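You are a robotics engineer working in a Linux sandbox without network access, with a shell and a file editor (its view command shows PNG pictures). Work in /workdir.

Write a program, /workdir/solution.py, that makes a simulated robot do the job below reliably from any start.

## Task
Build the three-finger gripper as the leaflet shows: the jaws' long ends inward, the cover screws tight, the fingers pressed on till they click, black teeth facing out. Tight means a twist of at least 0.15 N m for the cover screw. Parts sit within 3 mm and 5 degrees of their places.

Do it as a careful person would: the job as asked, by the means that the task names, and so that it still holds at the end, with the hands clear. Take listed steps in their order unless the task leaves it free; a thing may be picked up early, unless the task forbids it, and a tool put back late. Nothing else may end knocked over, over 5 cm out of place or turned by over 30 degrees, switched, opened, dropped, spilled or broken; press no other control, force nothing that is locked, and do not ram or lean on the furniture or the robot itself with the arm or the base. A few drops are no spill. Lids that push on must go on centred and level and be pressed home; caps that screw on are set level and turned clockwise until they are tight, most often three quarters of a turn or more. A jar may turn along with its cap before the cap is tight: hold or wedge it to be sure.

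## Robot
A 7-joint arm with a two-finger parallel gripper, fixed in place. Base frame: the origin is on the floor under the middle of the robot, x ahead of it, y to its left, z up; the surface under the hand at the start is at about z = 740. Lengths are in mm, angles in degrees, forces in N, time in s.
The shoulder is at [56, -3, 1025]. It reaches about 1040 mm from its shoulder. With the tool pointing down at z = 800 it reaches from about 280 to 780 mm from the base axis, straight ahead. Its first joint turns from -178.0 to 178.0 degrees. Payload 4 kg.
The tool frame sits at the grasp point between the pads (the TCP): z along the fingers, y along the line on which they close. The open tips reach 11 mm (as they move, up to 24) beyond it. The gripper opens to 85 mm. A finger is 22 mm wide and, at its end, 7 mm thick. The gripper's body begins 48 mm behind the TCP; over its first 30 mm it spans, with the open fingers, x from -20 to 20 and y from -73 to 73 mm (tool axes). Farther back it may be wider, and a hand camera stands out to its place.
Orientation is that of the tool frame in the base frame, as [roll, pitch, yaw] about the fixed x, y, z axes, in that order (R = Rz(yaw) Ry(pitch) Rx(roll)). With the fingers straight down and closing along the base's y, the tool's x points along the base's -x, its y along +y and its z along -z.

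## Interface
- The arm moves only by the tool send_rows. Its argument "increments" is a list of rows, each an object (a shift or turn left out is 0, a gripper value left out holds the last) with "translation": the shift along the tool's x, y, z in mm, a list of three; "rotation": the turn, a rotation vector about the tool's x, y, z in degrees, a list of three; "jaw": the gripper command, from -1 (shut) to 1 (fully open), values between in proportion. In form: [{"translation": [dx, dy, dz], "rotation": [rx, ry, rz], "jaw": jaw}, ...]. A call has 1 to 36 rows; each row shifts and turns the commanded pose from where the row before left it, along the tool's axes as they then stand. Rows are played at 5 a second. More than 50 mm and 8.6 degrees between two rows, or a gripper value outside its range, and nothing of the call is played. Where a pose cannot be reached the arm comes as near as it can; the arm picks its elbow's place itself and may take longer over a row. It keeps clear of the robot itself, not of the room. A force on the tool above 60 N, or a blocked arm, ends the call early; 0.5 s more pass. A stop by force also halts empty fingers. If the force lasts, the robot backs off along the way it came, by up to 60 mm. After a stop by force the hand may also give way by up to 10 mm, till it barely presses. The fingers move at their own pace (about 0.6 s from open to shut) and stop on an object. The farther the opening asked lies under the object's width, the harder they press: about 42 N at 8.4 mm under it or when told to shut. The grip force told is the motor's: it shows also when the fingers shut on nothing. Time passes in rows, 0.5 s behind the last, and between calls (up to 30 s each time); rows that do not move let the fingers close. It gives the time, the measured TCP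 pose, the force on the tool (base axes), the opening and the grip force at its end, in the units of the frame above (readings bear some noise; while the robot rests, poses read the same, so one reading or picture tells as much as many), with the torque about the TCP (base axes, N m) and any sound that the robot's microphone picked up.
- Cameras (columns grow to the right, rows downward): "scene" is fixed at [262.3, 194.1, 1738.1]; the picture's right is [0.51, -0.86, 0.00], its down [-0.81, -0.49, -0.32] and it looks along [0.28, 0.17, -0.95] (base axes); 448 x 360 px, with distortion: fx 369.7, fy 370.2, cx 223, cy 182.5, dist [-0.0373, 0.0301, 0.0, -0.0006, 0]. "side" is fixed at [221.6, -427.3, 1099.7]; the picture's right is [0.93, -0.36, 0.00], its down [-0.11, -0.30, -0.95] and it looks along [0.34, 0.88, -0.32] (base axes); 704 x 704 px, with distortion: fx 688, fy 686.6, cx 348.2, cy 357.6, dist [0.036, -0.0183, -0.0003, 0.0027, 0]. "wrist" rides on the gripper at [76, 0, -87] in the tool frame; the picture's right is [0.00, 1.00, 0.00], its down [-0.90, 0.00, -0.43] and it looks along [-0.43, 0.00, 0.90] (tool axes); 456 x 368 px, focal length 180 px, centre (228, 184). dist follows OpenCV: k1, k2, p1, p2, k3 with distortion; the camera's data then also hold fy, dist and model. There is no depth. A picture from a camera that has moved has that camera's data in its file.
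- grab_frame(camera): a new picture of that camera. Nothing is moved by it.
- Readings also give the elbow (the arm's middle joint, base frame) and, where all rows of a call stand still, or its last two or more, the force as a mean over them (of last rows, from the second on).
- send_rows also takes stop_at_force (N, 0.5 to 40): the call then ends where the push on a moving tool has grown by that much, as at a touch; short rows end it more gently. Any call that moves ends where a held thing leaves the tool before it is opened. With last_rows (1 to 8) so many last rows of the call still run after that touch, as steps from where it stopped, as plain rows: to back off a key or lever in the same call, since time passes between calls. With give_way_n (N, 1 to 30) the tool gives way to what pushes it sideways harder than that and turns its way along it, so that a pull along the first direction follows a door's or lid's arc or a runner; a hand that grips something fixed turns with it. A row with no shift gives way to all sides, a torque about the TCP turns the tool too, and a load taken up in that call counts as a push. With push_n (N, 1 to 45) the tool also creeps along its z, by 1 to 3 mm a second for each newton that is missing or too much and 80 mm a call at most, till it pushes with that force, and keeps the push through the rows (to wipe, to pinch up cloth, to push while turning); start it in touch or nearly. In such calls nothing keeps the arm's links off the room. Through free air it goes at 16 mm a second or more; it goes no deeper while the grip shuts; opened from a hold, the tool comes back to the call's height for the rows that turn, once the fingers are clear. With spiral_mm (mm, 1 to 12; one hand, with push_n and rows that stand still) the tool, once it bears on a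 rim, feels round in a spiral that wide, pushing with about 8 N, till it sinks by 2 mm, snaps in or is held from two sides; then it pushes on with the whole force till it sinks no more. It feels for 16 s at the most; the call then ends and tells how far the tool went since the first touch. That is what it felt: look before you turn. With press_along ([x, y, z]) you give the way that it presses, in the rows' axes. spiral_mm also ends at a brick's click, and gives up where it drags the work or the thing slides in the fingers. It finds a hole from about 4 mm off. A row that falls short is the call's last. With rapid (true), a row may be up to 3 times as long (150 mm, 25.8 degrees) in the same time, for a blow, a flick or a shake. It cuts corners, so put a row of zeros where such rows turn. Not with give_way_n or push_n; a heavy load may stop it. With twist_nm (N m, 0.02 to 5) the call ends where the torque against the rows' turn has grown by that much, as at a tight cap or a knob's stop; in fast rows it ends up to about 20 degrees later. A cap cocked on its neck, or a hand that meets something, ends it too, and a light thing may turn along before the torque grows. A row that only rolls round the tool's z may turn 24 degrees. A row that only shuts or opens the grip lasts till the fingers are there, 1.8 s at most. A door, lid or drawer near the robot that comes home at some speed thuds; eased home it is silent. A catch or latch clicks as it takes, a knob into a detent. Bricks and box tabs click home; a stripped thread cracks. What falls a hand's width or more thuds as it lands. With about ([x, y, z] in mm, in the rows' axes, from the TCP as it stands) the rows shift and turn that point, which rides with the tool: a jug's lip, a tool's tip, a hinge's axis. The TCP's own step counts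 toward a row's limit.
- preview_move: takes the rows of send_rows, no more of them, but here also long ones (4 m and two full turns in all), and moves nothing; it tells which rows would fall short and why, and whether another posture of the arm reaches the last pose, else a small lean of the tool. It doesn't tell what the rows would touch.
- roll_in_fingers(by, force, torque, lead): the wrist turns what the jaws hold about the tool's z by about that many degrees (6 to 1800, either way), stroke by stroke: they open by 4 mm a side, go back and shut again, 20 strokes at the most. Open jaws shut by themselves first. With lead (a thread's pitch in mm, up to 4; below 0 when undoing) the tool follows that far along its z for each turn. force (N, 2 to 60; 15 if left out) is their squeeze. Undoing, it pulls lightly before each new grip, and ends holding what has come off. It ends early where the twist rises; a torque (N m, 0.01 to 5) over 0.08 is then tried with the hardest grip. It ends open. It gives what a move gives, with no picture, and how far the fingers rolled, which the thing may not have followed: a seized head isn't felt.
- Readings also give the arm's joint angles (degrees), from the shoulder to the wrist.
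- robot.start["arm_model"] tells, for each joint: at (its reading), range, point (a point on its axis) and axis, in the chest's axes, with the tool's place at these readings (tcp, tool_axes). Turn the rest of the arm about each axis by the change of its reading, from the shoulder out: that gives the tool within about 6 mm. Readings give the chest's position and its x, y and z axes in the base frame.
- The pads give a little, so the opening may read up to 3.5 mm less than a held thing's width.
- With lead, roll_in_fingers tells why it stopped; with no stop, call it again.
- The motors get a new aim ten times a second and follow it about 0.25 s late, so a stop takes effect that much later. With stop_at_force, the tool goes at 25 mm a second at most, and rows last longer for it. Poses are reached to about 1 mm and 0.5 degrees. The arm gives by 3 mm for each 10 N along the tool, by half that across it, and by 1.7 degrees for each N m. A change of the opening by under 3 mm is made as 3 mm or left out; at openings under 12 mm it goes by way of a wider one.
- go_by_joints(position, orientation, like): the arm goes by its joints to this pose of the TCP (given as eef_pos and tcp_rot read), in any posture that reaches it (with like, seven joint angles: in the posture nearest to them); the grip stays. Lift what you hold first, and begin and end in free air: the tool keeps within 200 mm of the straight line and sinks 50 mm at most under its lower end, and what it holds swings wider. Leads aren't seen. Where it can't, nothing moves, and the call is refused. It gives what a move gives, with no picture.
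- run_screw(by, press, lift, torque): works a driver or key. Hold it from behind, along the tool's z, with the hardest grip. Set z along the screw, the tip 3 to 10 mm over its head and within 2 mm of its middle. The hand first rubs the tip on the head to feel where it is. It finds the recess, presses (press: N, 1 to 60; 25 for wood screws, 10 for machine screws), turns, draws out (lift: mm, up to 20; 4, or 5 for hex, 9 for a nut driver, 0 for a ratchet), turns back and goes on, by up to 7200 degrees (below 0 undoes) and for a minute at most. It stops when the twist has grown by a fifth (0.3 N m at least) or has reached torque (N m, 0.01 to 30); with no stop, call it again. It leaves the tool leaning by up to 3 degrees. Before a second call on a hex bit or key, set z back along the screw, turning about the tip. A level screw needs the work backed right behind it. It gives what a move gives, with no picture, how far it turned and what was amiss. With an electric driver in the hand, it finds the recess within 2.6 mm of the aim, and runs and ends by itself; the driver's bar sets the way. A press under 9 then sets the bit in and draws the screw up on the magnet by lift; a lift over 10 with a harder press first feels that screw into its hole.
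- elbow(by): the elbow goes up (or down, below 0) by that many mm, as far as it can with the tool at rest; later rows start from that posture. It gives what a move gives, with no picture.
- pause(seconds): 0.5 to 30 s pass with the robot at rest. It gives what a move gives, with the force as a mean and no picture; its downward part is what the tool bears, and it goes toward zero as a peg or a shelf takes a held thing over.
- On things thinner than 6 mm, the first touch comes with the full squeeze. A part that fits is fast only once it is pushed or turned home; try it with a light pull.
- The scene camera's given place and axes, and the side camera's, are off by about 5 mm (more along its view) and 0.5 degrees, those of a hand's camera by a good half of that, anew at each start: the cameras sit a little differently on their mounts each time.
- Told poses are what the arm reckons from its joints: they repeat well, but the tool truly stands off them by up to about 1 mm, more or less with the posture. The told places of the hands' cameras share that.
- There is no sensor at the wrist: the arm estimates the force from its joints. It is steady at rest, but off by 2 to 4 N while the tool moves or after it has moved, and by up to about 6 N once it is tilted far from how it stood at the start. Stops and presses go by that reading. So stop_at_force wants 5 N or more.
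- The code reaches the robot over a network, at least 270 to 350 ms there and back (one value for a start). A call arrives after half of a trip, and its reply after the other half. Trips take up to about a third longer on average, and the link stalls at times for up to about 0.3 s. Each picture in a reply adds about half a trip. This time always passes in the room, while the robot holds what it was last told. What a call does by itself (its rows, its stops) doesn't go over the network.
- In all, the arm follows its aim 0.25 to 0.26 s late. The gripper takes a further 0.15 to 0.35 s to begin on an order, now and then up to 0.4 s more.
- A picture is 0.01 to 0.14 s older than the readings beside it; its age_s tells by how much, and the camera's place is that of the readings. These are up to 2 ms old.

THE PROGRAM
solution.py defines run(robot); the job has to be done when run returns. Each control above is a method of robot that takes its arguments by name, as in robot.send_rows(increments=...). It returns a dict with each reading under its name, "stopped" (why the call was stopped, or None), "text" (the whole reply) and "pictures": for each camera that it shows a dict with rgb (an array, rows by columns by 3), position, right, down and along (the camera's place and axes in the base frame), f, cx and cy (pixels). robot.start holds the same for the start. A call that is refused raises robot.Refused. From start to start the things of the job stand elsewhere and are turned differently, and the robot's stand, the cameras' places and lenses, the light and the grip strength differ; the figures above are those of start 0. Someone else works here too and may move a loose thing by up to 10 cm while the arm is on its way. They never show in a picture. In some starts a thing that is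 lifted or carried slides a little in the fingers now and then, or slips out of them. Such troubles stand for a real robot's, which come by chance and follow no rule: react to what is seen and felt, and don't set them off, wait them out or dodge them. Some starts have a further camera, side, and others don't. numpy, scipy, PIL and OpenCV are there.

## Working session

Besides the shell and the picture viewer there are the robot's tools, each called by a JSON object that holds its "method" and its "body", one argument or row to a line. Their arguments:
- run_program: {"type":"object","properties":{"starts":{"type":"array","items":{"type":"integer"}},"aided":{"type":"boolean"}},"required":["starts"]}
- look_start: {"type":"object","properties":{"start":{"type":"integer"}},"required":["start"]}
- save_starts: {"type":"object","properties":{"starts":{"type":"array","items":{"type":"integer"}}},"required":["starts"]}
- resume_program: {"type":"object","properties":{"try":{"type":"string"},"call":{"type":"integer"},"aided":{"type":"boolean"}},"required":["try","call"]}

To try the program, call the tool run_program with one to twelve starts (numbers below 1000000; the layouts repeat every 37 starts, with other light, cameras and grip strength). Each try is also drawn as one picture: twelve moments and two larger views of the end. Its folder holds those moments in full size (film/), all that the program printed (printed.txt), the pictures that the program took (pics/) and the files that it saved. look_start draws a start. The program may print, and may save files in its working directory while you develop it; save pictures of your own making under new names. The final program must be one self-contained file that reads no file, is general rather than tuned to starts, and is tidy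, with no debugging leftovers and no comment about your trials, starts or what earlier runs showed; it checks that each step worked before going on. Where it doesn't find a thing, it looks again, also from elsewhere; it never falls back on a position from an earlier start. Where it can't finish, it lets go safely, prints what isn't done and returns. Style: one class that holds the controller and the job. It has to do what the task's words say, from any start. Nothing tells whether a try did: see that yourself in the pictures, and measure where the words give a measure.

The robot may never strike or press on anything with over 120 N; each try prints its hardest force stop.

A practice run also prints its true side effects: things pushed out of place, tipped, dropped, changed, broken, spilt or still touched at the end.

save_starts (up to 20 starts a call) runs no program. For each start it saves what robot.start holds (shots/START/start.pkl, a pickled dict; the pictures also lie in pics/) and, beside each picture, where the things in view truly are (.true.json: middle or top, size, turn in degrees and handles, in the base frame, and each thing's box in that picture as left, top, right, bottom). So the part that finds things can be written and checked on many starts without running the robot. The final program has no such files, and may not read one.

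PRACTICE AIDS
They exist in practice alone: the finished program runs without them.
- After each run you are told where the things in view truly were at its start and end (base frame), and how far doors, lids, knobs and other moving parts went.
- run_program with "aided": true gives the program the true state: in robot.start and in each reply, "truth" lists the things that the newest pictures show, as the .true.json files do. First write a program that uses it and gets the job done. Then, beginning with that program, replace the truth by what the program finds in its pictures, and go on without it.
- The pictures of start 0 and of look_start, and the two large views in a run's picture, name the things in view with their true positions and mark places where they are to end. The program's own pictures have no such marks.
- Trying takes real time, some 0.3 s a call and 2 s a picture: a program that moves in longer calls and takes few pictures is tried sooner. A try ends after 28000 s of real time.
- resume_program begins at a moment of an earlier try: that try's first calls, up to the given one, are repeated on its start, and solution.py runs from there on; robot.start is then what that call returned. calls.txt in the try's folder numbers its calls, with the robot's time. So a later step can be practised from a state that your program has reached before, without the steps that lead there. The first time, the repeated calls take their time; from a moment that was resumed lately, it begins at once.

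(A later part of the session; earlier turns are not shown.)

View /workdir/view/a.png

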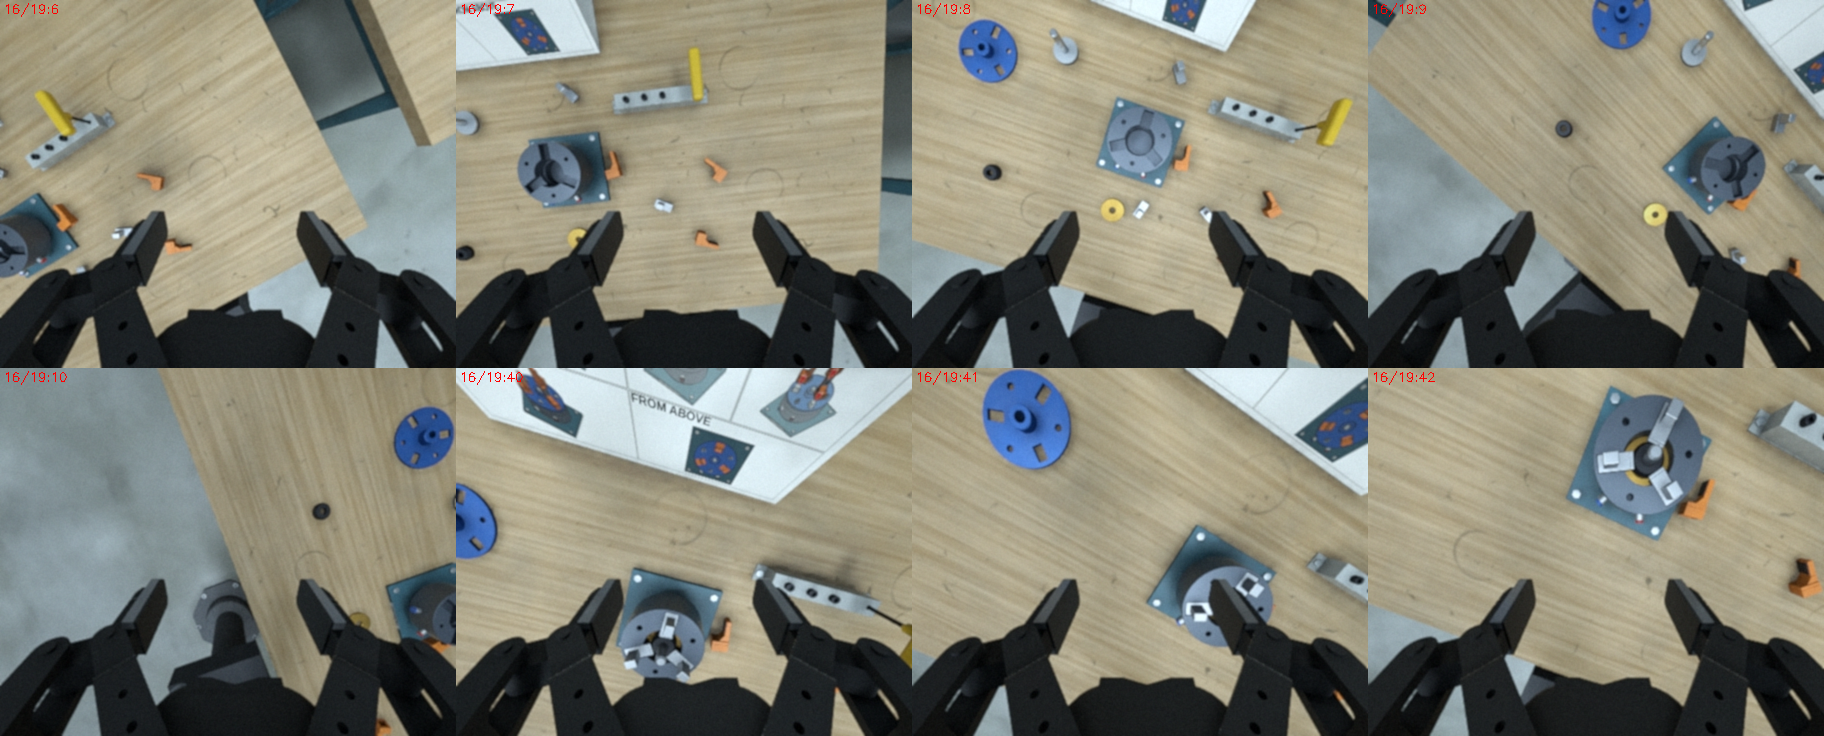

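```bash
cd /workdir && wc -l src/* && cat src/00_head* src/10_geo* src/20_arm* src/30_parts*
```

```text
    8 src/00_head.py
  180 src/10_geo.py
   93 src/20_arm.py
   81 src/30_parts.py
  135 src/40_vision.py
  168 src/50_finding.py
  182 src/60_planning.py
  449 src/70_job.py
 1296 total
"""Builds the three-finger gripper from the parts on the bench."""
from functools import lru_cache
from types import SimpleNamespace as Record

import cv2
import numpy as np
from scipy import ndimage
from scipy.spatial.transform import Rotation
# ---------------------------------------------------------------- poses

def turn(vector):
    """Rotation matrix of a rotation vector in degrees."""
    return cv2.Rodrigues(np.radians(np.asarray(vector, float)))[0]


def turn_vector(matrix):
    return Rotation.from_matrix(matrix[:3, :3]).as_rotvec(degrees=True)


def pose(position=(0, 0, 0), rotation=(0, 0, 0)):
    """4 x 4 pose from a position and a rotation vector or matrix."""
    result = np.eye(4)
    result[:3, :3] = turn(rotation) if np.ndim(rotation) == 1 else rotation
    result[:3, 3] = position
    return result


def spin(degrees):
    return pose(rotation=(0, 0, degrees))


def inverse(frame):
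    return pose(-frame[:3, :3].T @ frame[:3, 3], frame[:3, :3].T)


def apply(frame, points):
    return np.asarray(points, float) @ frame[:3, :3].T + frame[:3, 3]


def shifted(frame, shift):
    return pose(frame[:3, 3] + shift, frame[:3, :3])


def raised(frame, height):
    return shifted(frame, (0, 0, height))


def unit(vectors):
    vectors = np.asarray(vectors, float)
    return vectors / np.maximum(np.linalg.norm(vectors, axis=-1, keepdims=True), 1e-9)


def heading(vector):
    return float(np.degrees(np.arctan2(vector[1], vector[0])))


def wrap(degrees, period=360.0):
    return (degrees + period / 2) % period - period / 2


# ---------------------------------------------------------------- solids

def drum(radius, bottom, top, top_radius=None, at=np.eye(4)):
    """A cylinder or a cone's frustum round the z axis of a frame."""
    top_radius = radius if top_radius is None else top_radius
    angle = np.radians(np.arange(0, 360, 15))
    corners = [(size * np.cos(a), size * np.sin(a), z) for size, z in ((radius, bottom), (top_radius, top)) for a in angle]
    return Record(round=True, frame=at, back=inverse(at), radii=(radius, top_radius), ends=(bottom, top),
                  corners=apply(at, corners))


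def prism(outline, bottom, top, at=np.eye(4)):
    """The convex hull of an outline in x and y, drawn out along z."""
    outline = cv2.convexHull(np.asarray(outline, np.float32))[:, 0].astype(float)
    normals = unit(np.roll(outline, -1, 0) - outline)[:, ::-1] * (1, -1)
    return Record(round=False, frame=at, back=inverse(at), outline=outline, normals=normals,
                  offsets=(normals * outline).sum(1), ends=(bottom, top),
                  corners=apply(at, [(x, y, z) for x, y in outline for z in (bottom, top)]))


def block(x, y, z, at=np.eye(4)):
    return prism([(x[0], y[0]), (x[1], y[0]), (x[1], y[1]), (x[0], y[1])], *z, at=at)


def piece_distance(piece, points):
    local = apply(piece.back, points)
    bottom, top = piece.ends
    height = local[..., 2]
    if piece.round:
        slope = (piece.radii[1] - piece.radii[0]) / (top - bottom)
        radius = piece.radii[0] + slope * (np.clip(height, bottom, top) - bottom)
        side = (np.hypot(local[..., 0], local[..., 1]) - radius) / np.hypot(1, slope)
    else:
        side = (local[..., :2] @ piece.normals.T - piece.offsets).max(-1)
    return np.maximum(side, np.maximum(bottom - height, height - top))


def distance(shape, points):
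    """Signed distance (a lower bound outside) from a shape, in its own frame."""
    result = np.min([piece_distance(piece, points) for piece in shape.solids], 0)
    for piece in shape.cuts:
        result = np.maximum(result, -piece_distance(piece, points))
    return result


def line_points(start, end, spacing):
    start, end = np.asarray(start, float), np.asarray(end, float)
    count = max(1, round(np.linalg.norm(end - start) / spacing))
    share = (np.arange(count)[:, None] + 0.5) / count
    return start + share * (end - start), np.tile(unit(end - start), (count, 1))


def piece_edges(piece, spacing):
    """Points on the edges of a piece, and the edges' directions there."""
    runs = []
    if piece.round:
        for radius, height in zip(piece.radii, piece.ends):
            count = max(12, round(2 * np.pi * radius / spacing))
            angle = 2 * np.pi * (np.arange(count) + 0.5) / count
            cos, sin, zero = np.cos(angle), np.sin(angle), np.zeros(count)
            runs.append((np.c_[radius * cos, radius * sin, zero + height], np.c_[-sin, cos, zero]))
    else:
        for corner, following in zip(piece.outline, np.roll(piece.outline, -1, 0)):
            runs += [line_points([*corner, height], [*following, height], spacing) for height in piece.ends]
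            runs.append(line_points([*corner, piece.ends[0]], [*corner, piece.ends[1]], spacing))
    points, directions = (np.vstack(column) for column in zip(*runs))
    return apply(piece.frame, points), directions @ piece.frame[:3, :3].T


def filled_share(shape, points, directions):
    """How much of a small circle round each edge point lies in the material."""
    first = unit(np.cross(directions, (0.31, 0.53, 0.79)))
    second = np.cross(directions, first)
    angle = np.linspace(0, 2 * np.pi, 36, endpoint=False)[:, None, None]
    return (distance(shape, points + 0.2 * (np.cos(angle) * first + np.sin(angle) * second)) < 0).mean(0)


def make_shape(solids, cuts=(), spacing=2.0):
    """Solids less cuts, with points along the creases that are left."""
    shape = Record(solids=list(solids), cuts=list(cuts), spacing=spacing)
    points, directions = (np.vstack(column) for column in
                          zip(*(piece_edges(piece, spacing) for piece in [*solids, *cuts])))
    share = filled_share(shape, points, directions)
    crease = (share > 0.05) & (share < 0.95) & (np.abs(share - 0.5) > 0.07)
    shape.points, shape.directions = points[crease], directions[crease]
    shape.corners = np.vstack([piece.corners for piece in solids])
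    shape.low, shape.high = shape.corners.min(0), shape.corners.max(0)
    shape.centre = (shape.low + shape.high) / 2
    shape.radius = np.linalg.norm(shape.corners - shape.centre, axis=1).max()
    return shape


def contour(shape, eye):
    """The shape's creases and its round sides' outlines as seen from an eye in its frame."""
    runs = []
    for piece in (piece for piece in shape.solids if piece.round):
        x, y, z = apply(piece.back, eye)
        (low, high), (bottom, top) = piece.radii, piece.ends
        level = (low + (high - low) * (z - bottom) / (top - bottom)) / max(np.hypot(x, y), 1e-6)
        if abs(level) < 0.95:
            for angle in np.arctan2(y, x) + np.arccos(level) * np.array([1, -1]):
                way = np.array([np.cos(angle), np.sin(angle)])
                runs.append(line_points(apply(piece.frame, [*(low * way), bottom]),
                                        apply(piece.frame, [*(high * way), top]), shape.spacing))
    if not runs:
        return shape.points, shape.directions
    points, directions = (np.vstack(column) for column in zip(*runs))
    outside = np.abs(distance(shape, points)) < 0.1
    return np.vstack([shape.points, points[outside]]), np.vstack([shape.directions, directions[outside]])


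def hidden(points, eye, shape, frame, margin):
    """Which points have a shape, grown by a margin, between them and the eye."""
    points, eye = apply(inverse(frame), points), apply(inverse(frame), eye)
    rays = unit(eye - points)
    along = ((shape.centre - points) * rays).sum(1)
    miss = np.linalg.norm(points + along[:, None] * rays - shape.centre, axis=1)
    reach = shape.radius + max(margin, 0) + 1
    run = np.maximum(along - reach, 0.8)
    limit = np.minimum(along + reach, np.linalg.norm(eye - points, axis=1))
    result = np.zeros(len(points), bool)
    live = np.flatnonzero((miss < reach) & (run < limit))
    while len(live):
        gap = distance(shape, points[live] + run[live, None] * rays[live]) - margin
        result[live[gap < 0]] = True
        run[live] += np.maximum(gap, 1.2)
        live = live[(gap >= 0) & (run[live] < limit[live])]
    return result
# ---------------------------------------------------------------- the arm

SHOULDER = np.array([60.0, 0.0, 1024.7])
UPPER_ARM, FOREARM, HAND = 420.8, 314.3, 309.6
JOINT_LOW = np.array([-165, -115, -165, 16, -165, -108, -160])
JOINT_HIGH = np.array([165, 115, 165, 138, 165, 108, 160])
TOOL_DOWN = np.diag([1.0, -1.0, -1.0])
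WIDEST = 85.0
OVERVIEW = (530, 1050, 0, 18)


def tool_pose(position, side, lean=0.0, roll=0.0):
    """The tool pointing down, its camera toward the heading side; a lean swings the camera up."""
    return pose(position, turn((0, 0, side)) @ turn((0, -lean, 0)) @ turn((roll, 0, 0)) @ TOOL_DOWN)


def polar(tool):
    """A tool pose as azimuth, radius, height, twist against the azimuth, lean and roll."""
    side, pitch, roll = Rotation.from_matrix(tool[:3, :3] @ TOOL_DOWN).as_euler('ZYX', degrees=True)
    azimuth = heading(tool[:3, 3])
    return np.array([azimuth, np.hypot(*tool[:2, 3]), tool[2, 3], wrap(side - azimuth), -pitch, roll])


def from_polar(azimuth, radius, height, twist, lean=0.0, roll=0.0):
    return tool_pose(apply(spin(azimuth), (radius, 0, height)), azimuth + twist, lean, roll)


def path(start, end, stride, swing=8.0):
    """Poses from start to end that go round the base and never wind the last joint past its stop."""
    first, last = polar(start), polar(end)
    change = last - first
    length = np.linalg.norm([np.radians(change[0]) * max(first[1], last[1]), change[1], change[2]])
    angle = abs(change[0] + change[3]) + abs(change[4]) + abs(change[5])
    count = int(max(1, np.ceil(length / stride - 1e-6), np.ceil(angle / swing)))
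    return [from_polar(*(first + change * step / count)) for step in range(1, count + 1)]


def rows_through(start, poses):
    steps = [inverse(before) @ after for before, after in zip([start, *poses], poses)]
    return [{'translation': step[:3, 3].tolist(), 'rotation': turn_vector(step).tolist()} for step in steps]


def joints_for(tool):
    """Joint angles with the elbow on top, or None beyond reach."""
    reach = tool[:3, 3] - HAND * tool[:3, 2] - SHOULDER
    span = np.linalg.norm(reach)
    if not UPPER_ARM - FOREARM < span < UPPER_ARM + FOREARM:
        return None
    elbow = np.degrees(np.arccos((span ** 2 - UPPER_ARM ** 2 - FOREARM ** 2) / (2 * UPPER_ARM * FOREARM)))
    shoulder = np.degrees(np.arccos(reach[2] / span)
                          - np.arccos((span ** 2 + UPPER_ARM ** 2 - FOREARM ** 2) / (2 * span * UPPER_ARM)))
    wrist = (turn((0, 0, heading(reach))) @ turn((0, shoulder + elbow, 0))).T @ tool[:3, :3] * (-1, -1, 1)
    first = wrap(heading(wrist[:, 2]), 180)
    wrist = turn((0, 0, -first)) @ wrist
    bend = np.degrees(np.arctan2(wrist[0, 2], wrist[2, 2]))
    return np.array([heading(reach), shoulder, 0, elbow, -first, bend, -heading(wrist[1, 1::-1])])


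def strain(tool):
    """How awkward a pose is for the arm; infinite where it is beyond the joints."""
    joints = joints_for(tool)
    if joints is None or (joints < JOINT_LOW).any() or (joints > JOINT_HIGH).any() or abs(polar(tool)[3]) > 160:
        return np.inf
    return (max(0, 45 - joints[3]) / 15) ** 2 + (max(0, 25 - joints[5]) / 20) ** 2 + (joints[6] / 110) ** 4


def tip_length(opening):
    """How far the finger tips stand out beyond the tool's origin."""
    return np.sqrt(57.15 ** 2 - (opening / 2 - 6.5) ** 2) - 33.3


ACROSS_X = pose(rotation=(0, 90, 0)) @ spin(90)
ACROSS_Y = pose(rotation=(90, 0, 0))


@lru_cache(maxsize=None)
def fingers_shape(narrow, wide):
    """The room that the fingers and the palm take up between two openings, in the tool's frame."""
    inner, outer, short, long = narrow / 2, wide / 2, tip_length(wide), tip_length(narrow)
    pad = [(inner, long), (outer + 7, long), (outer + 7, short - 38), (inner, short - 38)]
    back = [(inner, long - 6), (outer + 11, long - 6), (outer + 14, long - 12), (outer + 14, short - 42),
            (inner, short - 42)]
    links = [(inner, long - 38), (outer + 14, long - 38), (outer + 32, long - 46), (outer + 32, short - 56),
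             (68, -58 - 0.28 * narrow), (68, -92), (8, -92), (8, -77)]
    solids = [block((-20, 20), (-42, 42), (-92, -48))]
    for hand in (1, -1):
        solids += [prism(np.multiply(outline, (hand, 1)), -half, half, ACROSS_X)
                   for outline, half in ((pad, 11), (back, 8), (links, 15))]
    return make_shape(solids, spacing=4)


WRIST = make_shape([drum(40, -150, -70), drum(49, -330, -150), block((-57, 0), (-19, 19), (-120, -73)),
                    block((0, 97), (-27, 27), (-118, -73)), block((0, 90), (-50, 50), (-175, -125))], spacing=9)
# ---------------------------------------------------------------- the parts

TABLE = 740.0
HOUSING_TOP = 72.0
SCREW_PITCH, SCREW_TRAVEL, TIGHT = 1.25, 7.0, 0.25
UPRIGHT = (0, 0, -1)
X_AXIS, Y_AXIS, Z_AXIS = np.eye(3)
THIRDS = [spin(angle) for angle in (0, 120, 240)]
HOLES = [third @ spin(60) @ pose((44, 0, 0)) for third in THIRDS]
POSTS = [third @ pose((42, 0, 0)) for third in THIRDS]


def rest_pose(shape, down):
    """How a shape lies on a level top at height zero with one of its own directions pointing down."""
    axis = np.cross(unit(down), UPRIGHT)
    angle = np.degrees(np.arccos(np.dot(unit(down), UPRIGHT)))
    frame = pose(rotation=(unit(axis) if axis.any() else X_AXIS) * angle)
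    return shifted(frame, -np.array([*apply(frame, shape.centre)[:2], apply(frame, shape.corners)[:, 2].min()]))


def pinch(point, axis, width, depths, cost=0.0):
    """A way to hold a part: the pads close on a point along an axis, their tips a depth beyond that point."""
    return Record(point=np.array(point, float), axis=axis, width=width, depths=depths, cost=cost)


def make_kind(name, shape, colours, count=1, period=360, falls=(), pinches=(), seats=(), entry=0.0, drop=0.0):
    """period: the turn after which it looks the same, 0 if round; falls: how it may lie when not upright;
    seats: its places on the housing; entry: how far above a seat it first meets something;
    drop: how far above a seat the fingers have to let it go."""
    return Record(name=name, shape=shape, colours=colours, count=count, period=period, pinches=pinches, seats=seats,
                  rests=[rest_pose(shape, down) for down in (UPRIGHT, *falls)], entry=entry, drop=drop)


HOUSING = make_kind('housing', make_shape(
    [block((-78.2, 78.2), (-78.2, 78.2), (0, 9.5)), drum(59.8, 9.5, HOUSING_TOP),
     *(drum(5.5, 9.5, 15, at=spin(angle) @ pose((65, 65, 0))) for angle in range(0, 360, 90))],
    [drum(28.3, 49.5, 73), drum(25.2, 32, 50), *(block((10, 56), (-9.7, 9.7), (58, 73), third) for third in THIRDS),
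     *(drum(3.9, 58, 73, at=hole) for hole in HOLES)], 2.5), ('teal', 'steel', 'black'))
FITTINGS = make_shape([drum(6.5, 58, 74, at=spin(angle) @ pose((0, 0, height), (0, 90, 0)))
                       for angle, height in ((156, 25), (204, 45))], spacing=3)
RACK = make_kind('rack', make_shape(
    [block((-14, 14), (-113, 60), (0, 36)), block((-14, 14), (-128, 75), (0, 4)),
     drum(3.5, 36, 90, at=pose((0, -98, 0))), drum(7, 90, 100, at=pose((0, -98, 0))),
     block((-37, 37), (-106, -90), (100, 114))], spacing=3), ('steel', 'gold', 'black'))
RACK_SLOTS = [pose((0, offset, 22)) for offset in (36, 0, -36)]

PISTON = make_kind(
    'piston', make_shape([drum(24.5, 0, 12), drum(6.9, 12, 65)]), ('steel', 'black'), period=0, falls=[(0.957, 0, 0.29)],
    pinches=[pinch((0, 0, 55), None, 14, (12, 6, 2))], seats=[pose((0, 0, 32))], entry=40)
RING = make_kind(
    'gland ring', make_shape([drum(26.8, 0, 8)], [drum(8, -1, 9)]), ('gold', 'steel', 'orange'), period=0,
    pinches=[pinch((0, 0, 4), None, 55, (2.3, 1.5, 0.5, -0.5))], seats=[pose((0, 0, 50))], entry=47, drop=20)
CONE = make_kind(
    'cone', make_shape([drum(18.8, 0, 7), drum(18.8, 7, 14, 15)], [drum(7.5, -1, 15)], 1.5), ('black', 'steel', 'teal'), period=0,
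    pinches=[pinch((0, 0, 3.5), None, 38, (1.8, 1, 0, -1))], seats=[pose((0, 0, 58))], entry=39, drop=12)
JAW = make_kind(
    'jaw', make_shape([prism([(-21.5, 0), (12.8, 0), (12.8, 14), (-26, 14), (-26, 11), (-21.5, 3)], -8.9, 8.9, ACROSS_Y),
                       block((-7.7, 7.7), (-5.7, 5.7), (14, 34))], spacing=1.5), ('steel', 'black'), count=3,
    falls=[(0, 1, 0), (0, -1, 0), (1, 0, 0), (-0.74, 0, 0.67)],
    pinches=[pinch((0, 0, 26), Y_AXIS, 12, (8, 5, 2, -1)), pinch((0, 0, 26), X_AXIS, 16, (8, 5, 2, -1), 0.7),
             pinch((-4, 0, 7), Y_AXIS, 18, (8, 4, 1), 2)],
    seats=[shifted(post, (0, 0, 58)) for post in POSTS], entry=14)
COVER = make_kind(
    'cover', make_shape([drum(59.8, 0, 6), drum(14.7, 6, 20)],
                        [drum(7.4, -1, 21), *(block((31, 53.5), (-7.3, 7.3), (-1, 7), third) for third in THIRDS),
                         *(drum(4.7, -1, 7, at=hole) for hole in HOLES)]), ('blue',), period=120,
    pinches=[pinch((0, 0, 14), None, 30, (6, 4, 2, 0))], seats=[pose((0, 0, HOUSING_TOP))], entry=25)
SCREW = make_kind(
    'screw', make_shape([drum(3.9, 0, 14), drum(6.3, 14, 22)], [drum(3.6, 18, 23)], 1.2), ('black', 'steel', 'teal'), count=3, period=0,
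    falls=[(0.985, 0, -0.17), (0, 0, 1)], pinches=[pinch((0, 0, 18), None, 13, (4, 2, 0.5, -1))],
    seats=[shifted(hole, (0, 0, 71)) for hole in HOLES], entry=7)
FINGER = make_kind(
    'finger', make_shape([block((-14, 14), (-11, 11), (0, 18.8)), block((-14, -6), (-8.8, 8.8), (30, 56)),
                          prism([(-14, 18.8), (2, 18.8), (-6, 30), (-14, 30)], -8.8, 8.8, ACROSS_Y),
                          block((-6, -4.1), (-8, 8), (30.5, 54.3))], [block((-8.8, 8.8), (-7.2, 7.2), (-1, 14))], 1.5),
    ('orange', 'black', 'gold'), count=3, falls=[(0, -1, 0.055), (0, 1, 0.055), (-1, 0, 0), (0.89, 0, 0.455)],
    pinches=[pinch((-2, 0, 10), Y_AXIS, 22, (5, 2, -1)), pinch((0, 0, 9), X_AXIS, 28, (7, 4, 1, -2), 0.3),
             pinch((-9, 0, 28), Z_AXIS, 56, (7, 4, 1, -2), 1.5), pinch((-9, 0, 43), X_AXIS, 10, (7, 4, 1, -2), 6)],
    seats=[shifted(post, (0, 0, 78)) for post in POSTS], entry=14)
LOOSE = [COVER, FINGER, RING, PISTON, CONE, JAW]
ORDER = [PISTON, RING, CONE, JAW, COVER, SCREW, FINGER]
```

```bash
cd /workdir && cat src/40_vision* src/50_finding*
```

```text
# ---------------------------------------------------------------- pictures

def make_view(picture, tool, opening, mount):
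    """A picture of the hand's camera; mount is how the camera sits against its told place."""
    axes = Rotation.from_matrix(np.array([picture['right'], picture['down'], picture['along']]).T).as_matrix()
    told = pose(picture['position'], axes)
    image = cv2.GaussianBlur(np.asarray(picture['rgb'], np.float32), (0, 0), 0.5)
    return Record(told=told, frame=told @ mount, focal=picture['f'], image=image, size=image.shape[:2],
                  centre=np.array([picture['cx'], picture['cy']]) - 0.5, colours=colour_shares(image),
                  hand=Record(shape=fingers_shape(round(opening), round(opening)), frame=tool))


def to_pixels(view, local):
    return local[..., :2] / np.maximum(local[..., 2:], 1.0) * view.focal + view.centre


def project(view, points):
    return to_pixels(view, apply(inverse(view.frame), points))


def on_level(view, pixels, height):
    """Where the rays through pixels meet a level plane; far away for those that never do."""
    flat = (np.asarray(pixels, float) - view.centre) / view.focal
    rays = np.concatenate([flat, np.ones_like(flat[..., :1])], -1) @ view.frame[:3, :3].T
    return view.frame[:3, 3] + rays * (height - view.frame[2, 3]) / np.minimum(rays[..., 2:], -1e-3)


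def inside(view, pixels, border=0):
    return ((pixels >= border) & (pixels <= np.array(view.size[::-1]) - 1 - border)).all(-1)


def paint(mask, view, shape, frame, origin=(0, 0)):
    """Fills a shape's silhouette into a mask whose corner lies at a pixel of the view."""
    local = inverse(view.frame) @ frame
    for piece in shape.solids:
        corners = apply(local, piece.corners)
        if corners[:, 2].min() > 5:
            outline = np.round((to_pixels(view, corners) - origin) * 8).astype(np.int32)
            cv2.fillConvexPoly(mask, cv2.convexHull(outline), 1, shift=3)
    return mask


def covered(view, bodies, grow):
    mask = np.zeros(view.size, np.uint8)
    for body in bodies:
        paint(mask, view, body.shape, body.frame)
    return cv2.dilate(mask, np.ones((2 * grow + 1,) * 2, np.uint8)) > 0


def seen_edges(view, shape, frame, blockers):
    eye = view.frame[:3, 3]
    points, directions = contour(shape, apply(inverse(frame), eye))
    placed = apply(frame, points)
    keep = np.flatnonzero(inside(view, project(view, placed), 3))
    keep = keep[~hidden(placed[keep], eye, shape, frame, -0.15)]
    for body in (view.hand, *blockers):
        keep = keep[~hidden(placed[keep], eye, body.shape, body.frame, 1.0 if body is view.hand else -0.15)]
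    return points[keep], directions[keep]


def nearest_edges(view, pixels, normals, reach):
    """How far along each normal the likeliest edge of the picture lies, and its contrast."""
    steps = np.arange(-reach - 1, reach + 1.01, 0.5)
    tangents = normals[:, ::-1] * (1, -1)
    profile = 0
    for along in (-1, 0, 1):
        grid = ((pixels + along * tangents)[:, None] + steps[:, None] * normals[:, None]).astype(np.float32)
        profile = profile + cv2.remap(view.image, grid, None, cv2.INTER_CUBIC, borderMode=cv2.BORDER_REPLICATE) / 3
    slope = np.linalg.norm(profile[:, 2:] - profile[:, :-2], axis=2) / np.sqrt(3)
    before, middle, after = slope[:, :-2], slope[:, 1:-1], slope[:, 2:]
    steps = steps[2:-2]
    merit = np.where((middle >= before) & (middle > after), np.minimum(middle, 25), 0)
    merit = merit * np.exp(-0.5 * (steps / (0.6 * reach)) ** 2)
    best = np.arange(len(pixels)), merit.argmax(1)
    bend = np.minimum(before[best] - 2 * middle[best] + after[best], -1e-6)
    offset = steps[best[1]] + np.clip(0.25 * (before[best] - after[best]) / bend, -0.5, 0.5)
    return offset, np.where(merit[best] > 0, middle[best], 0)


def fit_edges(shape, views, place, spread, reaches=(4, 2.5, 1.5, 1.5), blockers=()):
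    """Lays a shape's edges on those of the pictures.

    place(values, index) is the shape's pose as seen through views[index].frame, and spread is how far each value
    is expected from zero. Gives the values, the share of the edges that was found and their number.
    """
    spread = np.asarray(spread, float)
    values = np.zeros(len(spread))
    for round_number, reach in enumerate(reaches):
        if round_number % 2 == 0:
            edges = [seen_edges(view, shape, place(values, index), blockers) for index, view in enumerate(views)]
        slopes, offsets, weights, lengths = [], [], [], []
        for index, (view, (points, directions)) in enumerate(zip(views, edges)):
            if not len(points):
                continue
            pixels = project(view, apply(place(values, index), points))
            tangents = project(view, apply(place(values, index), points + directions * shape.spacing)) - pixels
            normals = unit(tangents)[:, ::-1] * (1, -1)
            offset, contrast = nearest_edges(view, pixels, normals, reach)
            slopes.append(np.array([((project(view, apply(place(values + nudge, index), points)) - pixels) * normals).sum(1)
                                    for nudge in 0.01 * np.eye(len(values))]).T / 0.01)
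            offsets.append(offset)
            weights.append(np.clip((contrast - 2) / 10, 0, 1))
            lengths.append(np.minimum(np.linalg.norm(tangents, axis=1), 2) / 2)
        if not slopes:
            return Record(values=values, support=0.0, length=0.0)
        slope, offset, weight, length = (np.concatenate(column) for column in (slopes, offsets, weights, lengths))
        step = np.zeros(len(values))
        for _ in range(6):
            miss = offset - slope @ step
            trust = weight * length / (1 + (miss / (0.25 * reach)) ** 2)
            step = np.linalg.solve(slope.T @ (slope * trust[:, None]) + np.diag(spread ** -2.0),
                                   slope.T @ (trust * offset) - values / spread ** 2)
        values = values + step
    support = (weight * length * np.exp(-(miss / 0.7) ** 2)).sum() / length.sum()
    return Record(values=values, support=float(support), length=float(2 * length.sum()))


def moved(frame, values):
    """A pose shifted by values[:3] and turned about its own origin by values[3:], in base axes."""
    return pose(frame[:3, 3] + values[:3], turn(values[3:]) @ frame[:3, :3])


def calibrate(shape, frame, views, blockers=()):
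    """The camera's true seat on the hand, and a shape's pose, from views of it from several sides."""
    def seat(values):
        return pose(values[:3], values[3:6])

    def place(values, index):
        slack = values[12 + 6 * index:18 + 6 * index]
        view = views[index]
        return view.frame @ inverse(moved(view.told @ seat(values), slack)) @ moved(frame, values[6:12])

    spread = [4, 4, 4, 0.4, 0.4, 0.4] + [10, 10, 0.1, 0.1, 0.1, 5] + [0.4, 0.4, 0.4, 0.06, 0.06, 0.06] * len(views)
    found = fit_edges(shape, views, place, spread, (9, 7, 5, 3, 2, 1.5, 1.5), blockers)
    return seat(found.values), moved(frame, found.values[6:12]), found.support
# ---------------------------------------------------------------- finding things

# Against the bench's wood, in logarithms: red over green, blue over green and brightness; then their spreads.
COLOURS = {
    'wood': ((0, 0, -0.05), (0.02, 0.04, 0.22)),
    'steel': ((-0.12, 0.2, -0.1), (0.05, 0.09, 0.35)),
    'black': ((-0.1, 0.2, -1.3), (0.12, 0.17, 0.4)),
    'blue': ((-0.5, 0.65, -0.4), (0.14, 0.15, 0.35)),
    'teal': ((-0.4, 0.3, -0.55), (0.1, 0.06, 0.3)),
    'orange': ((0.3, -0.3, -0.3), (0.1, 0.15, 0.3)),
    'gold': ((0.03, -0.33, -0.1), (0.07, 0.16, 0.35)),
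}
MAP_REACH, MAP_CELL = 700, 5
CLUTTER_SLOPE = 2.5


def colour_shares(image):
    """For each colour, how likely each pixel is to show it."""
    red, green, blue = np.log(image + 8).transpose(2, 0, 1)
    tones = np.stack([red - green, blue - green, (red + green + blue) / 3], -1)
    warm = tones[(tones[..., 2] > 4.4) & (tones[..., 1] < -0.1) & (np.abs(tones[..., 0] - 0.12) < 0.16)]
    tones = tones - (np.median(warm, 0) if len(warm) > 500 else (0.12, -0.25, 5.2))
    odds = {name: np.exp(-0.5 * (((tones - middle) / spread) ** 2).sum(-1)) / np.prod(spread) + 1e-30
            for name, (middle, spread) in COLOURS.items()}
    odds['gold'] += odds['steel'] * (image.max(-1) > 235) * (tones[..., 1] < 0.15)
    total = sum(odds.values())
    return {name: (value / total).astype(np.float32) for name, value in odds.items()}


def make_thing(kind, frame, score=1.0, away=np.inf):
    """A thing in the world; away is the distance that it was seen from."""
    return Record(kind=kind, shape=kind.shape, frame=frame, score=score, away=away)


def middle_of(thing):
    return apply(thing.frame, thing.shape.centre)


def gap_between(first, second):
    return float(np.linalg.norm((middle_of(first) - middle_of(second))[:2]))


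def evidence(kind, view, known):
    """Per pixel: whether it is open to view, whether it looks like the kind, and whether it is not bare wood."""
    free = (~covered(view, [view.hand, *known], 1)).astype(np.float32)
    alike = view.colours[kind.colours[0]] + 0.75 * sum(view.colours[name] for name in kind.colours[1:])
    return free, free * alike, free * (1 - view.colours['wood'])


def window(picture, corner, size):
    """A cut from a picture, with zeros beyond its border."""
    return cv2.warpAffine(picture, np.float32([[1, 0, -corner[0]], [0, 1, -corner[1]]]), tuple(map(int, size)))


def match_silhouette(view, shape, frame, maps, slack=0):
    """Slides a shape's silhouette by some pixels: the best match, the share in view there, and the pose."""
    pixels = project(view, apply(frame, shape.corners))
    corner = np.floor(pixels.min(0)).astype(int) - 5
    size = np.ceil(pixels.max(0)).astype(int) + 6 - corner
    if size.max() > 2 * max(view.size):
        return 0.0, 0.0, frame
    body = paint(np.zeros(size[::-1], np.uint8), view, shape, frame, corner).astype(np.float32)
    band = cv2.dilate(body, np.ones((9, 9))) - cv2.dilate(body, np.ones((3, 3)))
    scores = cv2.matchTemplate(window(maps[1], corner - slack, size + 2 * slack), body - 0.5 * band, cv2.TM_CCORR)
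    shift = np.array(cv2.minMaxLoc(scores)[3]) - slack
    free, alike, other = ((window(picture, corner + shift, size) * mask).sum()
                          for picture, mask in zip(maps, (body, body, band)))
    area, middle = max(body.sum(), 1), apply(frame, shape.centre)
    target = on_level(view, project(view, middle) + shift, middle[2])
    return alike / (0.8 * free + 0.2 * area + other), free / area, shifted(frame, target - middle)


def settle(kind, view, frame, maps, blockers):
    """Refines the place of a thing that rests on something level, and rates it by edges and silhouette."""
    def place(values, _):
        return moved(frame, np.array([*values[:2], 0, 0, 0, values[2]]))

    away = np.linalg.norm(frame[:3, 3] - view.frame[:3, 3])
    first = np.clip(kind.shape.radius * view.focal / away / 6, 2.5, 7)
    fit = fit_edges(kind.shape, [view], place, (4, 4, 8), (first, 0.7 * first, 1.8, 1.5), blockers)
    match, in_view, _ = match_silhouette(view, kind.shape, place(fit.values, 0), maps)
    thing = make_thing(kind, place(fit.values, 0), (match + fit.support) / 2, away / max(in_view, 0.1) ** 2)
    thing.match, thing.support, thing.in_view = match, fit.support, in_view
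    return thing


def best_at(kind, view, pixel, slack, maps, blockers):
    """The likeliest pose of a kind round a blob of its colour."""
    guesses = []
    for rest in kind.rests:
        foot = on_level(view, pixel, TABLE + apply(rest, kind.shape.centre)[2]) * (1, 1, 0) + (0, 0, TABLE)
        for angle in range(0, (kind.period or 1) if abs(rest[2, 2]) > 0.99 else 360, 15):
            guesses.append(match_silhouette(view, kind.shape, pose(foot) @ spin(angle) @ rest, maps, slack))
    guesses.sort(key=lambda guess: -guess[0])
    good = [frame for match, in_view, frame in guesses[:8] if match > max(0.4, guesses[0][0] - 0.12) and in_view > 0.5]
    return max((settle(kind, view, frame, maps, blockers) for frame in good), key=lambda thing: thing.score, default=None)


def candidates(kind, view, known, wanted):
    """Fits of a kind to those blobs of its colour that are of a fitting size and have wood round them."""
    maps = evidence(kind, view, known)
    seeds = (view.colours[kind.colours[0]] * maps[0] > 0.4).astype(np.uint8)
    _, labels, boxes, middles = cv2.connectedComponentsWithStats(cv2.morphologyEx(seeds, cv2.MORPH_OPEN, np.ones((2, 2))))
    wood = maps[0] * view.colours['wood']
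    for number, (box, pixel) in enumerate(zip(boxes[1:], middles[1:]), 1):
        point = on_level(view, pixel, TABLE + 10)
        size = kind.shape.radius * view.focal / apply(inverse(view.frame), point)[2]
        if not max(0.08 * size ** 2, 8) < box[4] < 9 * size ** 2 or not wanted(point):
            continue
        blob = (labels == number).astype(np.uint8)
        rim = cv2.dilate(blob, np.ones((11, 11))) > cv2.dilate(blob, np.ones((5, 5)))
        if wood[rim].mean() > 0.25 and inside(view, np.array([box[:2], box[:2] + box[2:4]]), 2).all():
            thing = best_at(kind, view, pixel, int(max(box[2] / 2, box[3] / 2, 0.6 * size)), maps, known)
            if thing and thing.score > 0.5 and thing.in_view > 0.7:
                yield thing


def overlap(first, second):
    points = apply(inverse(first.frame) @ second.frame, second.shape.points)
    return gap_between(first, second) < 12 or distance(first.shape, points).min() < -4


def find(kinds, view, known, wanted):
    """Things of these kinds on the bench, apart from the known ones, where wanted(point) holds."""
    found = []
    fresh = [thing for kind in kinds for thing in candidates(kind, view, known, wanted)]
    for thing in sorted(fresh, key=lambda thing: -thing.score):
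        if not any(overlap(other, thing) for other in found):
            found.append(thing)

    def beside(point):
        return wanted(point) and any(np.linalg.norm(point - middle_of(thing)) < thing.shape.radius + 45 for thing in found)

    return found + find(kinds, view, [*known, *found], beside) if found else []


def map_bench(views, things, housing):
    """On a grid in the housing's frame: the distance from the bare bench's border, and from what stands behind."""
    steps = np.arange(-MAP_REACH, MAP_REACH + 1, MAP_CELL, dtype=float)
    x, y = np.meshgrid(steps, steps)
    points = apply(housing.frame, np.stack([x, y, 0 * x], -1))
    bare = np.zeros(x.shape, np.uint8)
    for view in views:
        wood = ((view.colours['wood'] > 0.5) & ~covered(view, [view.hand], 2)).astype(np.uint8)
        bare |= cv2.remap(cv2.erode(wood, np.ones((3, 3))), project(view, points).astype(np.float32), None,
                          cv2.INTER_NEAREST)
    for thing in things:
        cells = (apply(inverse(housing.frame) @ thing.frame, thing.shape.corners)[:, :2] + MAP_REACH) / MAP_CELL
        cv2.fillConvexPoly(bare, cv2.convexHull(cells.round().astype(np.int32)), 1)
    bare = cv2.morphologyEx(cv2.morphologyEx(bare, cv2.MORPH_CLOSE, np.ones((9, 9))), cv2.MORPH_OPEN, np.ones((9, 9)))
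    labels = ndimage.label(bare)[0]
    bare = ndimage.binary_fill_holes(labels == labels[len(steps) // 2, len(steps) // 2])

    def signed(mask):
        return MAP_CELL * (ndimage.distance_transform_edt(mask) - ndimage.distance_transform_edt(~mask))

    return Record(back=inverse(housing.frame), border=signed(bare), clutter=signed(bare | (x < 0)))


def on_map(bench, grid, points):
    cells = (apply(bench.back, points)[..., :2] + MAP_REACH) / MAP_CELL
    cells = np.clip(cells.round().astype(int), 0, len(grid) - 1)
    return grid[cells[..., 1], cells[..., 0]]


def clutter_height(bench, points):
    """A bound on the height of what stands behind the parts, such as the leaflet, under these points."""
    return TABLE + np.minimum(CLUTTER_SLOPE * (8 - on_map(bench, bench.clutter, points)), 290)
```

```bash
cd /workdir && cat src/60_planning*
```

```text
# ---------------------------------------------------------------- planning

AMPLE = 5.0


def nearest(shape, points):
    """The least distance of points from a shape, as far as it is under the ample clearance."""
    near = points[((points > shape.low - AMPLE) & (points < shape.high + AMPLE)).all(-1)]
    return min(AMPLE, distance(shape, near).min()) if len(near) else AMPLE


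def clearance(shape, frame, body, lifts=(0,)):
    """The least distance between a body and a shape that is raised by each of the lifts."""
    middle = apply(inverse(frame), middle_of(body))
    if np.linalg.norm(middle - np.clip(middle, shape.low, shape.high)) > body.shape.radius + max(lifts) + AMPLE:
        return AMPLE
    up = np.multiply.outer(lifts, Z_AXIS)[:, None]
    return min(nearest(body.shape, apply(inverse(body.frame), apply(frame, shape.points) + up)),
               nearest(shape, apply(inverse(frame), apply(body.frame, body.shape.points) - up)))


def room(tool, width, opening, bodies, bench, lifts):
    """The hand's least clearance with its fingers open, but their tips as long as at a width."""
    least = AMPLE
    longer = tool @ pose((0, 0, tip_length(width) - tip_length(opening)))
    for shape, frame in ((fingers_shape(opening, opening), longer), (WRIST, tool)):
        points = apply(raised(frame, min(lifts)), np.vstack([shape.corners, shape.points[::3]]))
        least = min(least, points[:, 2].min() - TABLE, (points[:, 2] - clutter_height(bench, points)).min() / CLUTTER_SLOPE)
        for body in bodies:
            least = min(least, clearance(shape, frame, body, lifts)) if least > 0 else least
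    return least


def best_opening(tool, width, bodies, bench):
    """The opening that leaves the most room on the way down to a pose, and a price for the lack of room."""
    best = (np.inf, None)
    for gap in (6, 4, 2.5):
        opening = round(width + 2 * gap)
        if best[0] > (max(0, AMPLE - gap) / 2) ** 2 and room(tool, width, opening, bodies, bench, (0,)) > 0.8:
            least = room(tool, width, opening, bodies, bench, (2, 15, 35, 60))
            price = ((AMPLE - least) / 2) ** 2 if least > 0.5 else np.inf
            best = min(best, (price, opening), key=lambda option: option[0])
    return best


def look_alikes(kind, frame):
    """The poses in which a part looks as it does in this one."""
    return [frame @ spin(angle) for angle in range(0, 360, kind.period or 15)]


def hand_axes(hold):
    """The tool's axes in a part's frame, for all the sides from which a pinch can be made."""
    for closing in ([Y_AXIS] if hold.axis is None else [hold.axis, -hold.axis]):
        for angle in range(0, 360, 10):
            approach = turn(closing * angle) @ (X_AXIS if closing[2] else Z_AXIS)
            yield np.array([np.cross(closing, approach), closing, approach]).T


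def postures(goals, hand, easy_lean, present=None):
    """Those poses of a part at which the arm can hold it with this hand, priced and sorted."""
    options = []
    for price, frame in goals:
        tool = frame @ hand
        lean = np.degrees(np.arccos(np.clip(-tool[2, 2], -1, 1)))
        if abs(tool[2, 1]) < 0.23 and lean < 1.9 * easy_lean:
            price += max(strain(tool), strain(raised(tool, 80))) + (lean / easy_lean) ** 2 + (tool[2, 1] / 0.15) ** 2
            if present is not None:
                price += np.linalg.norm((polar(tool) - polar(present)) / (60, 500, np.inf, 200, 100, np.inf))
            options.append((price, frame))
    return sorted((option for option in options if option[0] < 12), key=lambda option: option[0])


def pad_contact(shape, hand, width):
    """The smaller of the two areas in which the pads meet a part; none if the hand meets it elsewhere."""
    part = Record(shape=shape, frame=np.eye(4))
    if clearance(fingers_shape(width + 2, width + 2), hand, part) < 0.3:
        return 0
    grid = np.stack(np.meshgrid(np.arange(-10, 11.0), (1 - width / 2, width / 2 - 1),
                                tip_length(width) - np.arange(0.5, 30)), -1)
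    return (distance(shape, apply(hand, grid)) < 0).sum((1, 2)).min()


def best_end(options, hand, hold, shape, bodies, bench, limit):
    """The cheapest of some postures once the room for the hand is reckoned in."""
    best = Record(price=limit, frame=None)
    for price, frame in options:
        if price >= best.price:
            break
        extra, opening = best_opening(frame @ hand, hold.width, [*bodies, Record(shape=shape, frame=frame)], bench)
        if price + extra < best.price:
            best = Record(price=price + extra, frame=frame, opening=opening)
    return best


def plan_move(thing, goals, easy_lean, bodies, bench, present):
    """The cheapest way to take a thing and put it at one of the priced goals, or None."""
    kind, ways, best = thing.kind, [], None
    for hold in kind.pinches:
        for axes in hand_axes(hold):
            pivot = pose(hold.point, axes)
            middle = pivot @ pose((0, 0, -tip_length(hold.width)))
            starts = [(0.3 * abs(roll), frame @ pivot @ pose(rotation=(roll, 0, 0)) @ inverse(pivot))
                      for frame in look_alikes(kind, thing.frame) for roll in ((0,) if hold.axis is None else (0, 9, -9))]
            picks = postures(starts, middle, 32, present)
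            places = picks and postures(goals, middle, easy_lean)
            for rank, depth in enumerate(hold.depths if places else ()):
                for slide in (0, 4, -4, 8, -8):
                    ways.append((hold.cost + 0.2 * rank + 0.1 * abs(slide) + picks[0][0] + places[0][0],
                                 hold, middle @ pose((slide, 0, depth)), picks, places))
    for bound, hold, hand, picks, places in sorted(ways, key=lambda way: way[0]):
        spare = (best.price if best else 25) - bound
        if spare < 0.3:
            break
        area = pad_contact(kind.shape, hand, hold.width)
        spare -= 25 / area if area > 15 else np.inf
        pick = best_end(picks, hand, hold, kind.shape, bodies, bench, picks[0][0] + spare)
        if pick.frame is not None:
            spare -= pick.price - picks[0][0]
            place = best_end(places, hand, hold, kind.shape, bodies, bench, places[0][0] + spare)
            if place.frame is not None:
                price = bound + 25 / area + pick.price - picks[0][0] + place.price - places[0][0]
                best = Record(price=price, thing=thing, hold=hold, grip=inverse(hand), pick=pick.frame @ hand,
                              opening=pick.opening, goal=place.frame, release=place.opening)
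    return best


def present_rest(thing, tilt=180):
    """The pose in which a thing now lies, at the origin; righted until it leans by this tilt at most."""
    down = -thing.frame[2, :3]
    angle = min(tilt, np.degrees(np.arccos(np.clip(-down[2], -1, 1))))
    return rest_pose(thing.shape, turn(unit(np.cross(UPRIGHT, down)) * angle) @ UPRIGHT)


def standing_goals(thing, spot):
    """Poses at a spot from which a thing comes to stand upright."""
    return [(price, pose(spot) @ spin(angle) @ present_rest(thing, tilt))
            for tilt, price in ((0, 0), (10, 2), (22, 5)) for angle in range(0, 360, 15)]


def lying_goals(thing, spot):
    """Poses at a spot in which a thing lies as it does now, but across the arm's reach, where the hand can lean."""
    rest = present_rest(thing)
    return [(abs(angle - 90) / 10, pose(spot) @ spin(heading(spot) + side * angle - heading(rest[:3, 2])) @ rest)
            for side in (1, -1) for angle in (75, 90, 105)]


def free_spot(near, bodies, bench):
    """A bare place on the bench within easy reach."""
    spots = np.array([apply(spin(azimuth), (radius, 0, TABLE))
                      for azimuth in range(-180, 180, 3) for radius in range(450, 651, 25)])
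    space = on_map(bench, bench.border, spots) + 20
    for body in bodies:
        points = apply(body.frame, body.shape.points[::10])
        gaps = np.linalg.norm(spots[:, None, :2] - points[:, :2], axis=2) - 0.6 * (points[:, 2] - TABLE)
        space = np.minimum(space, gaps.min(1))
    merit = np.minimum(space, 110) - 0.06 * np.linalg.norm(spots - near, axis=1)
    return spots[(merit - 0.12 * np.abs(np.hypot(*spots[:, :2].T) - 560)).argmax()]


def clear_heights(tools, points, bodies, bench):
    """For each pose, the least height of the tool at which these points of it pass over everything."""
    pieces = [apply(body.frame, piece.corners) for body in bodies for piece in body.shape.solids]
    middles = np.array([(corners.min(0) + corners.max(0))[:2] / 2 for corners in pieces]).reshape(-1, 2)
    radii = np.array([np.linalg.norm(corners[:, :2] - middle, axis=1).max() for corners, middle in zip(pieces, middles)])
    tops = np.array([corners[:, 2].max() for corners in pieces])
    heights = []
    for tool in tools:
        placed = apply(tool, points)
        over = np.linalg.norm(placed[:, None, :2] - middles, axis=2) < radii + 20
        floor = np.where(over, tops + 15, 0).max(1, initial=TABLE + 42)
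        if bench:
            floor = np.maximum(floor, clutter_height(bench, placed))
        heights.append(tool[2, 3] + (floor - placed[:, 2]).max())
    return np.array(heights)


def route(start, end):
    """Poses from start to end, by way of an easy one where the straight way strains the arm."""
    middle = (polar(start) + polar(end)) / 2
    easy = from_polar(middle[0], np.clip(middle[1], 480, 620), *middle[2:4])
    routes = [path(start, end, 25), path(start, easy, 25) + path(easy, end, 25)]
    return min(routes, key=lambda poses: max(strain(raised(step, 40)) for step in poses) + len(poses) / 10)
```

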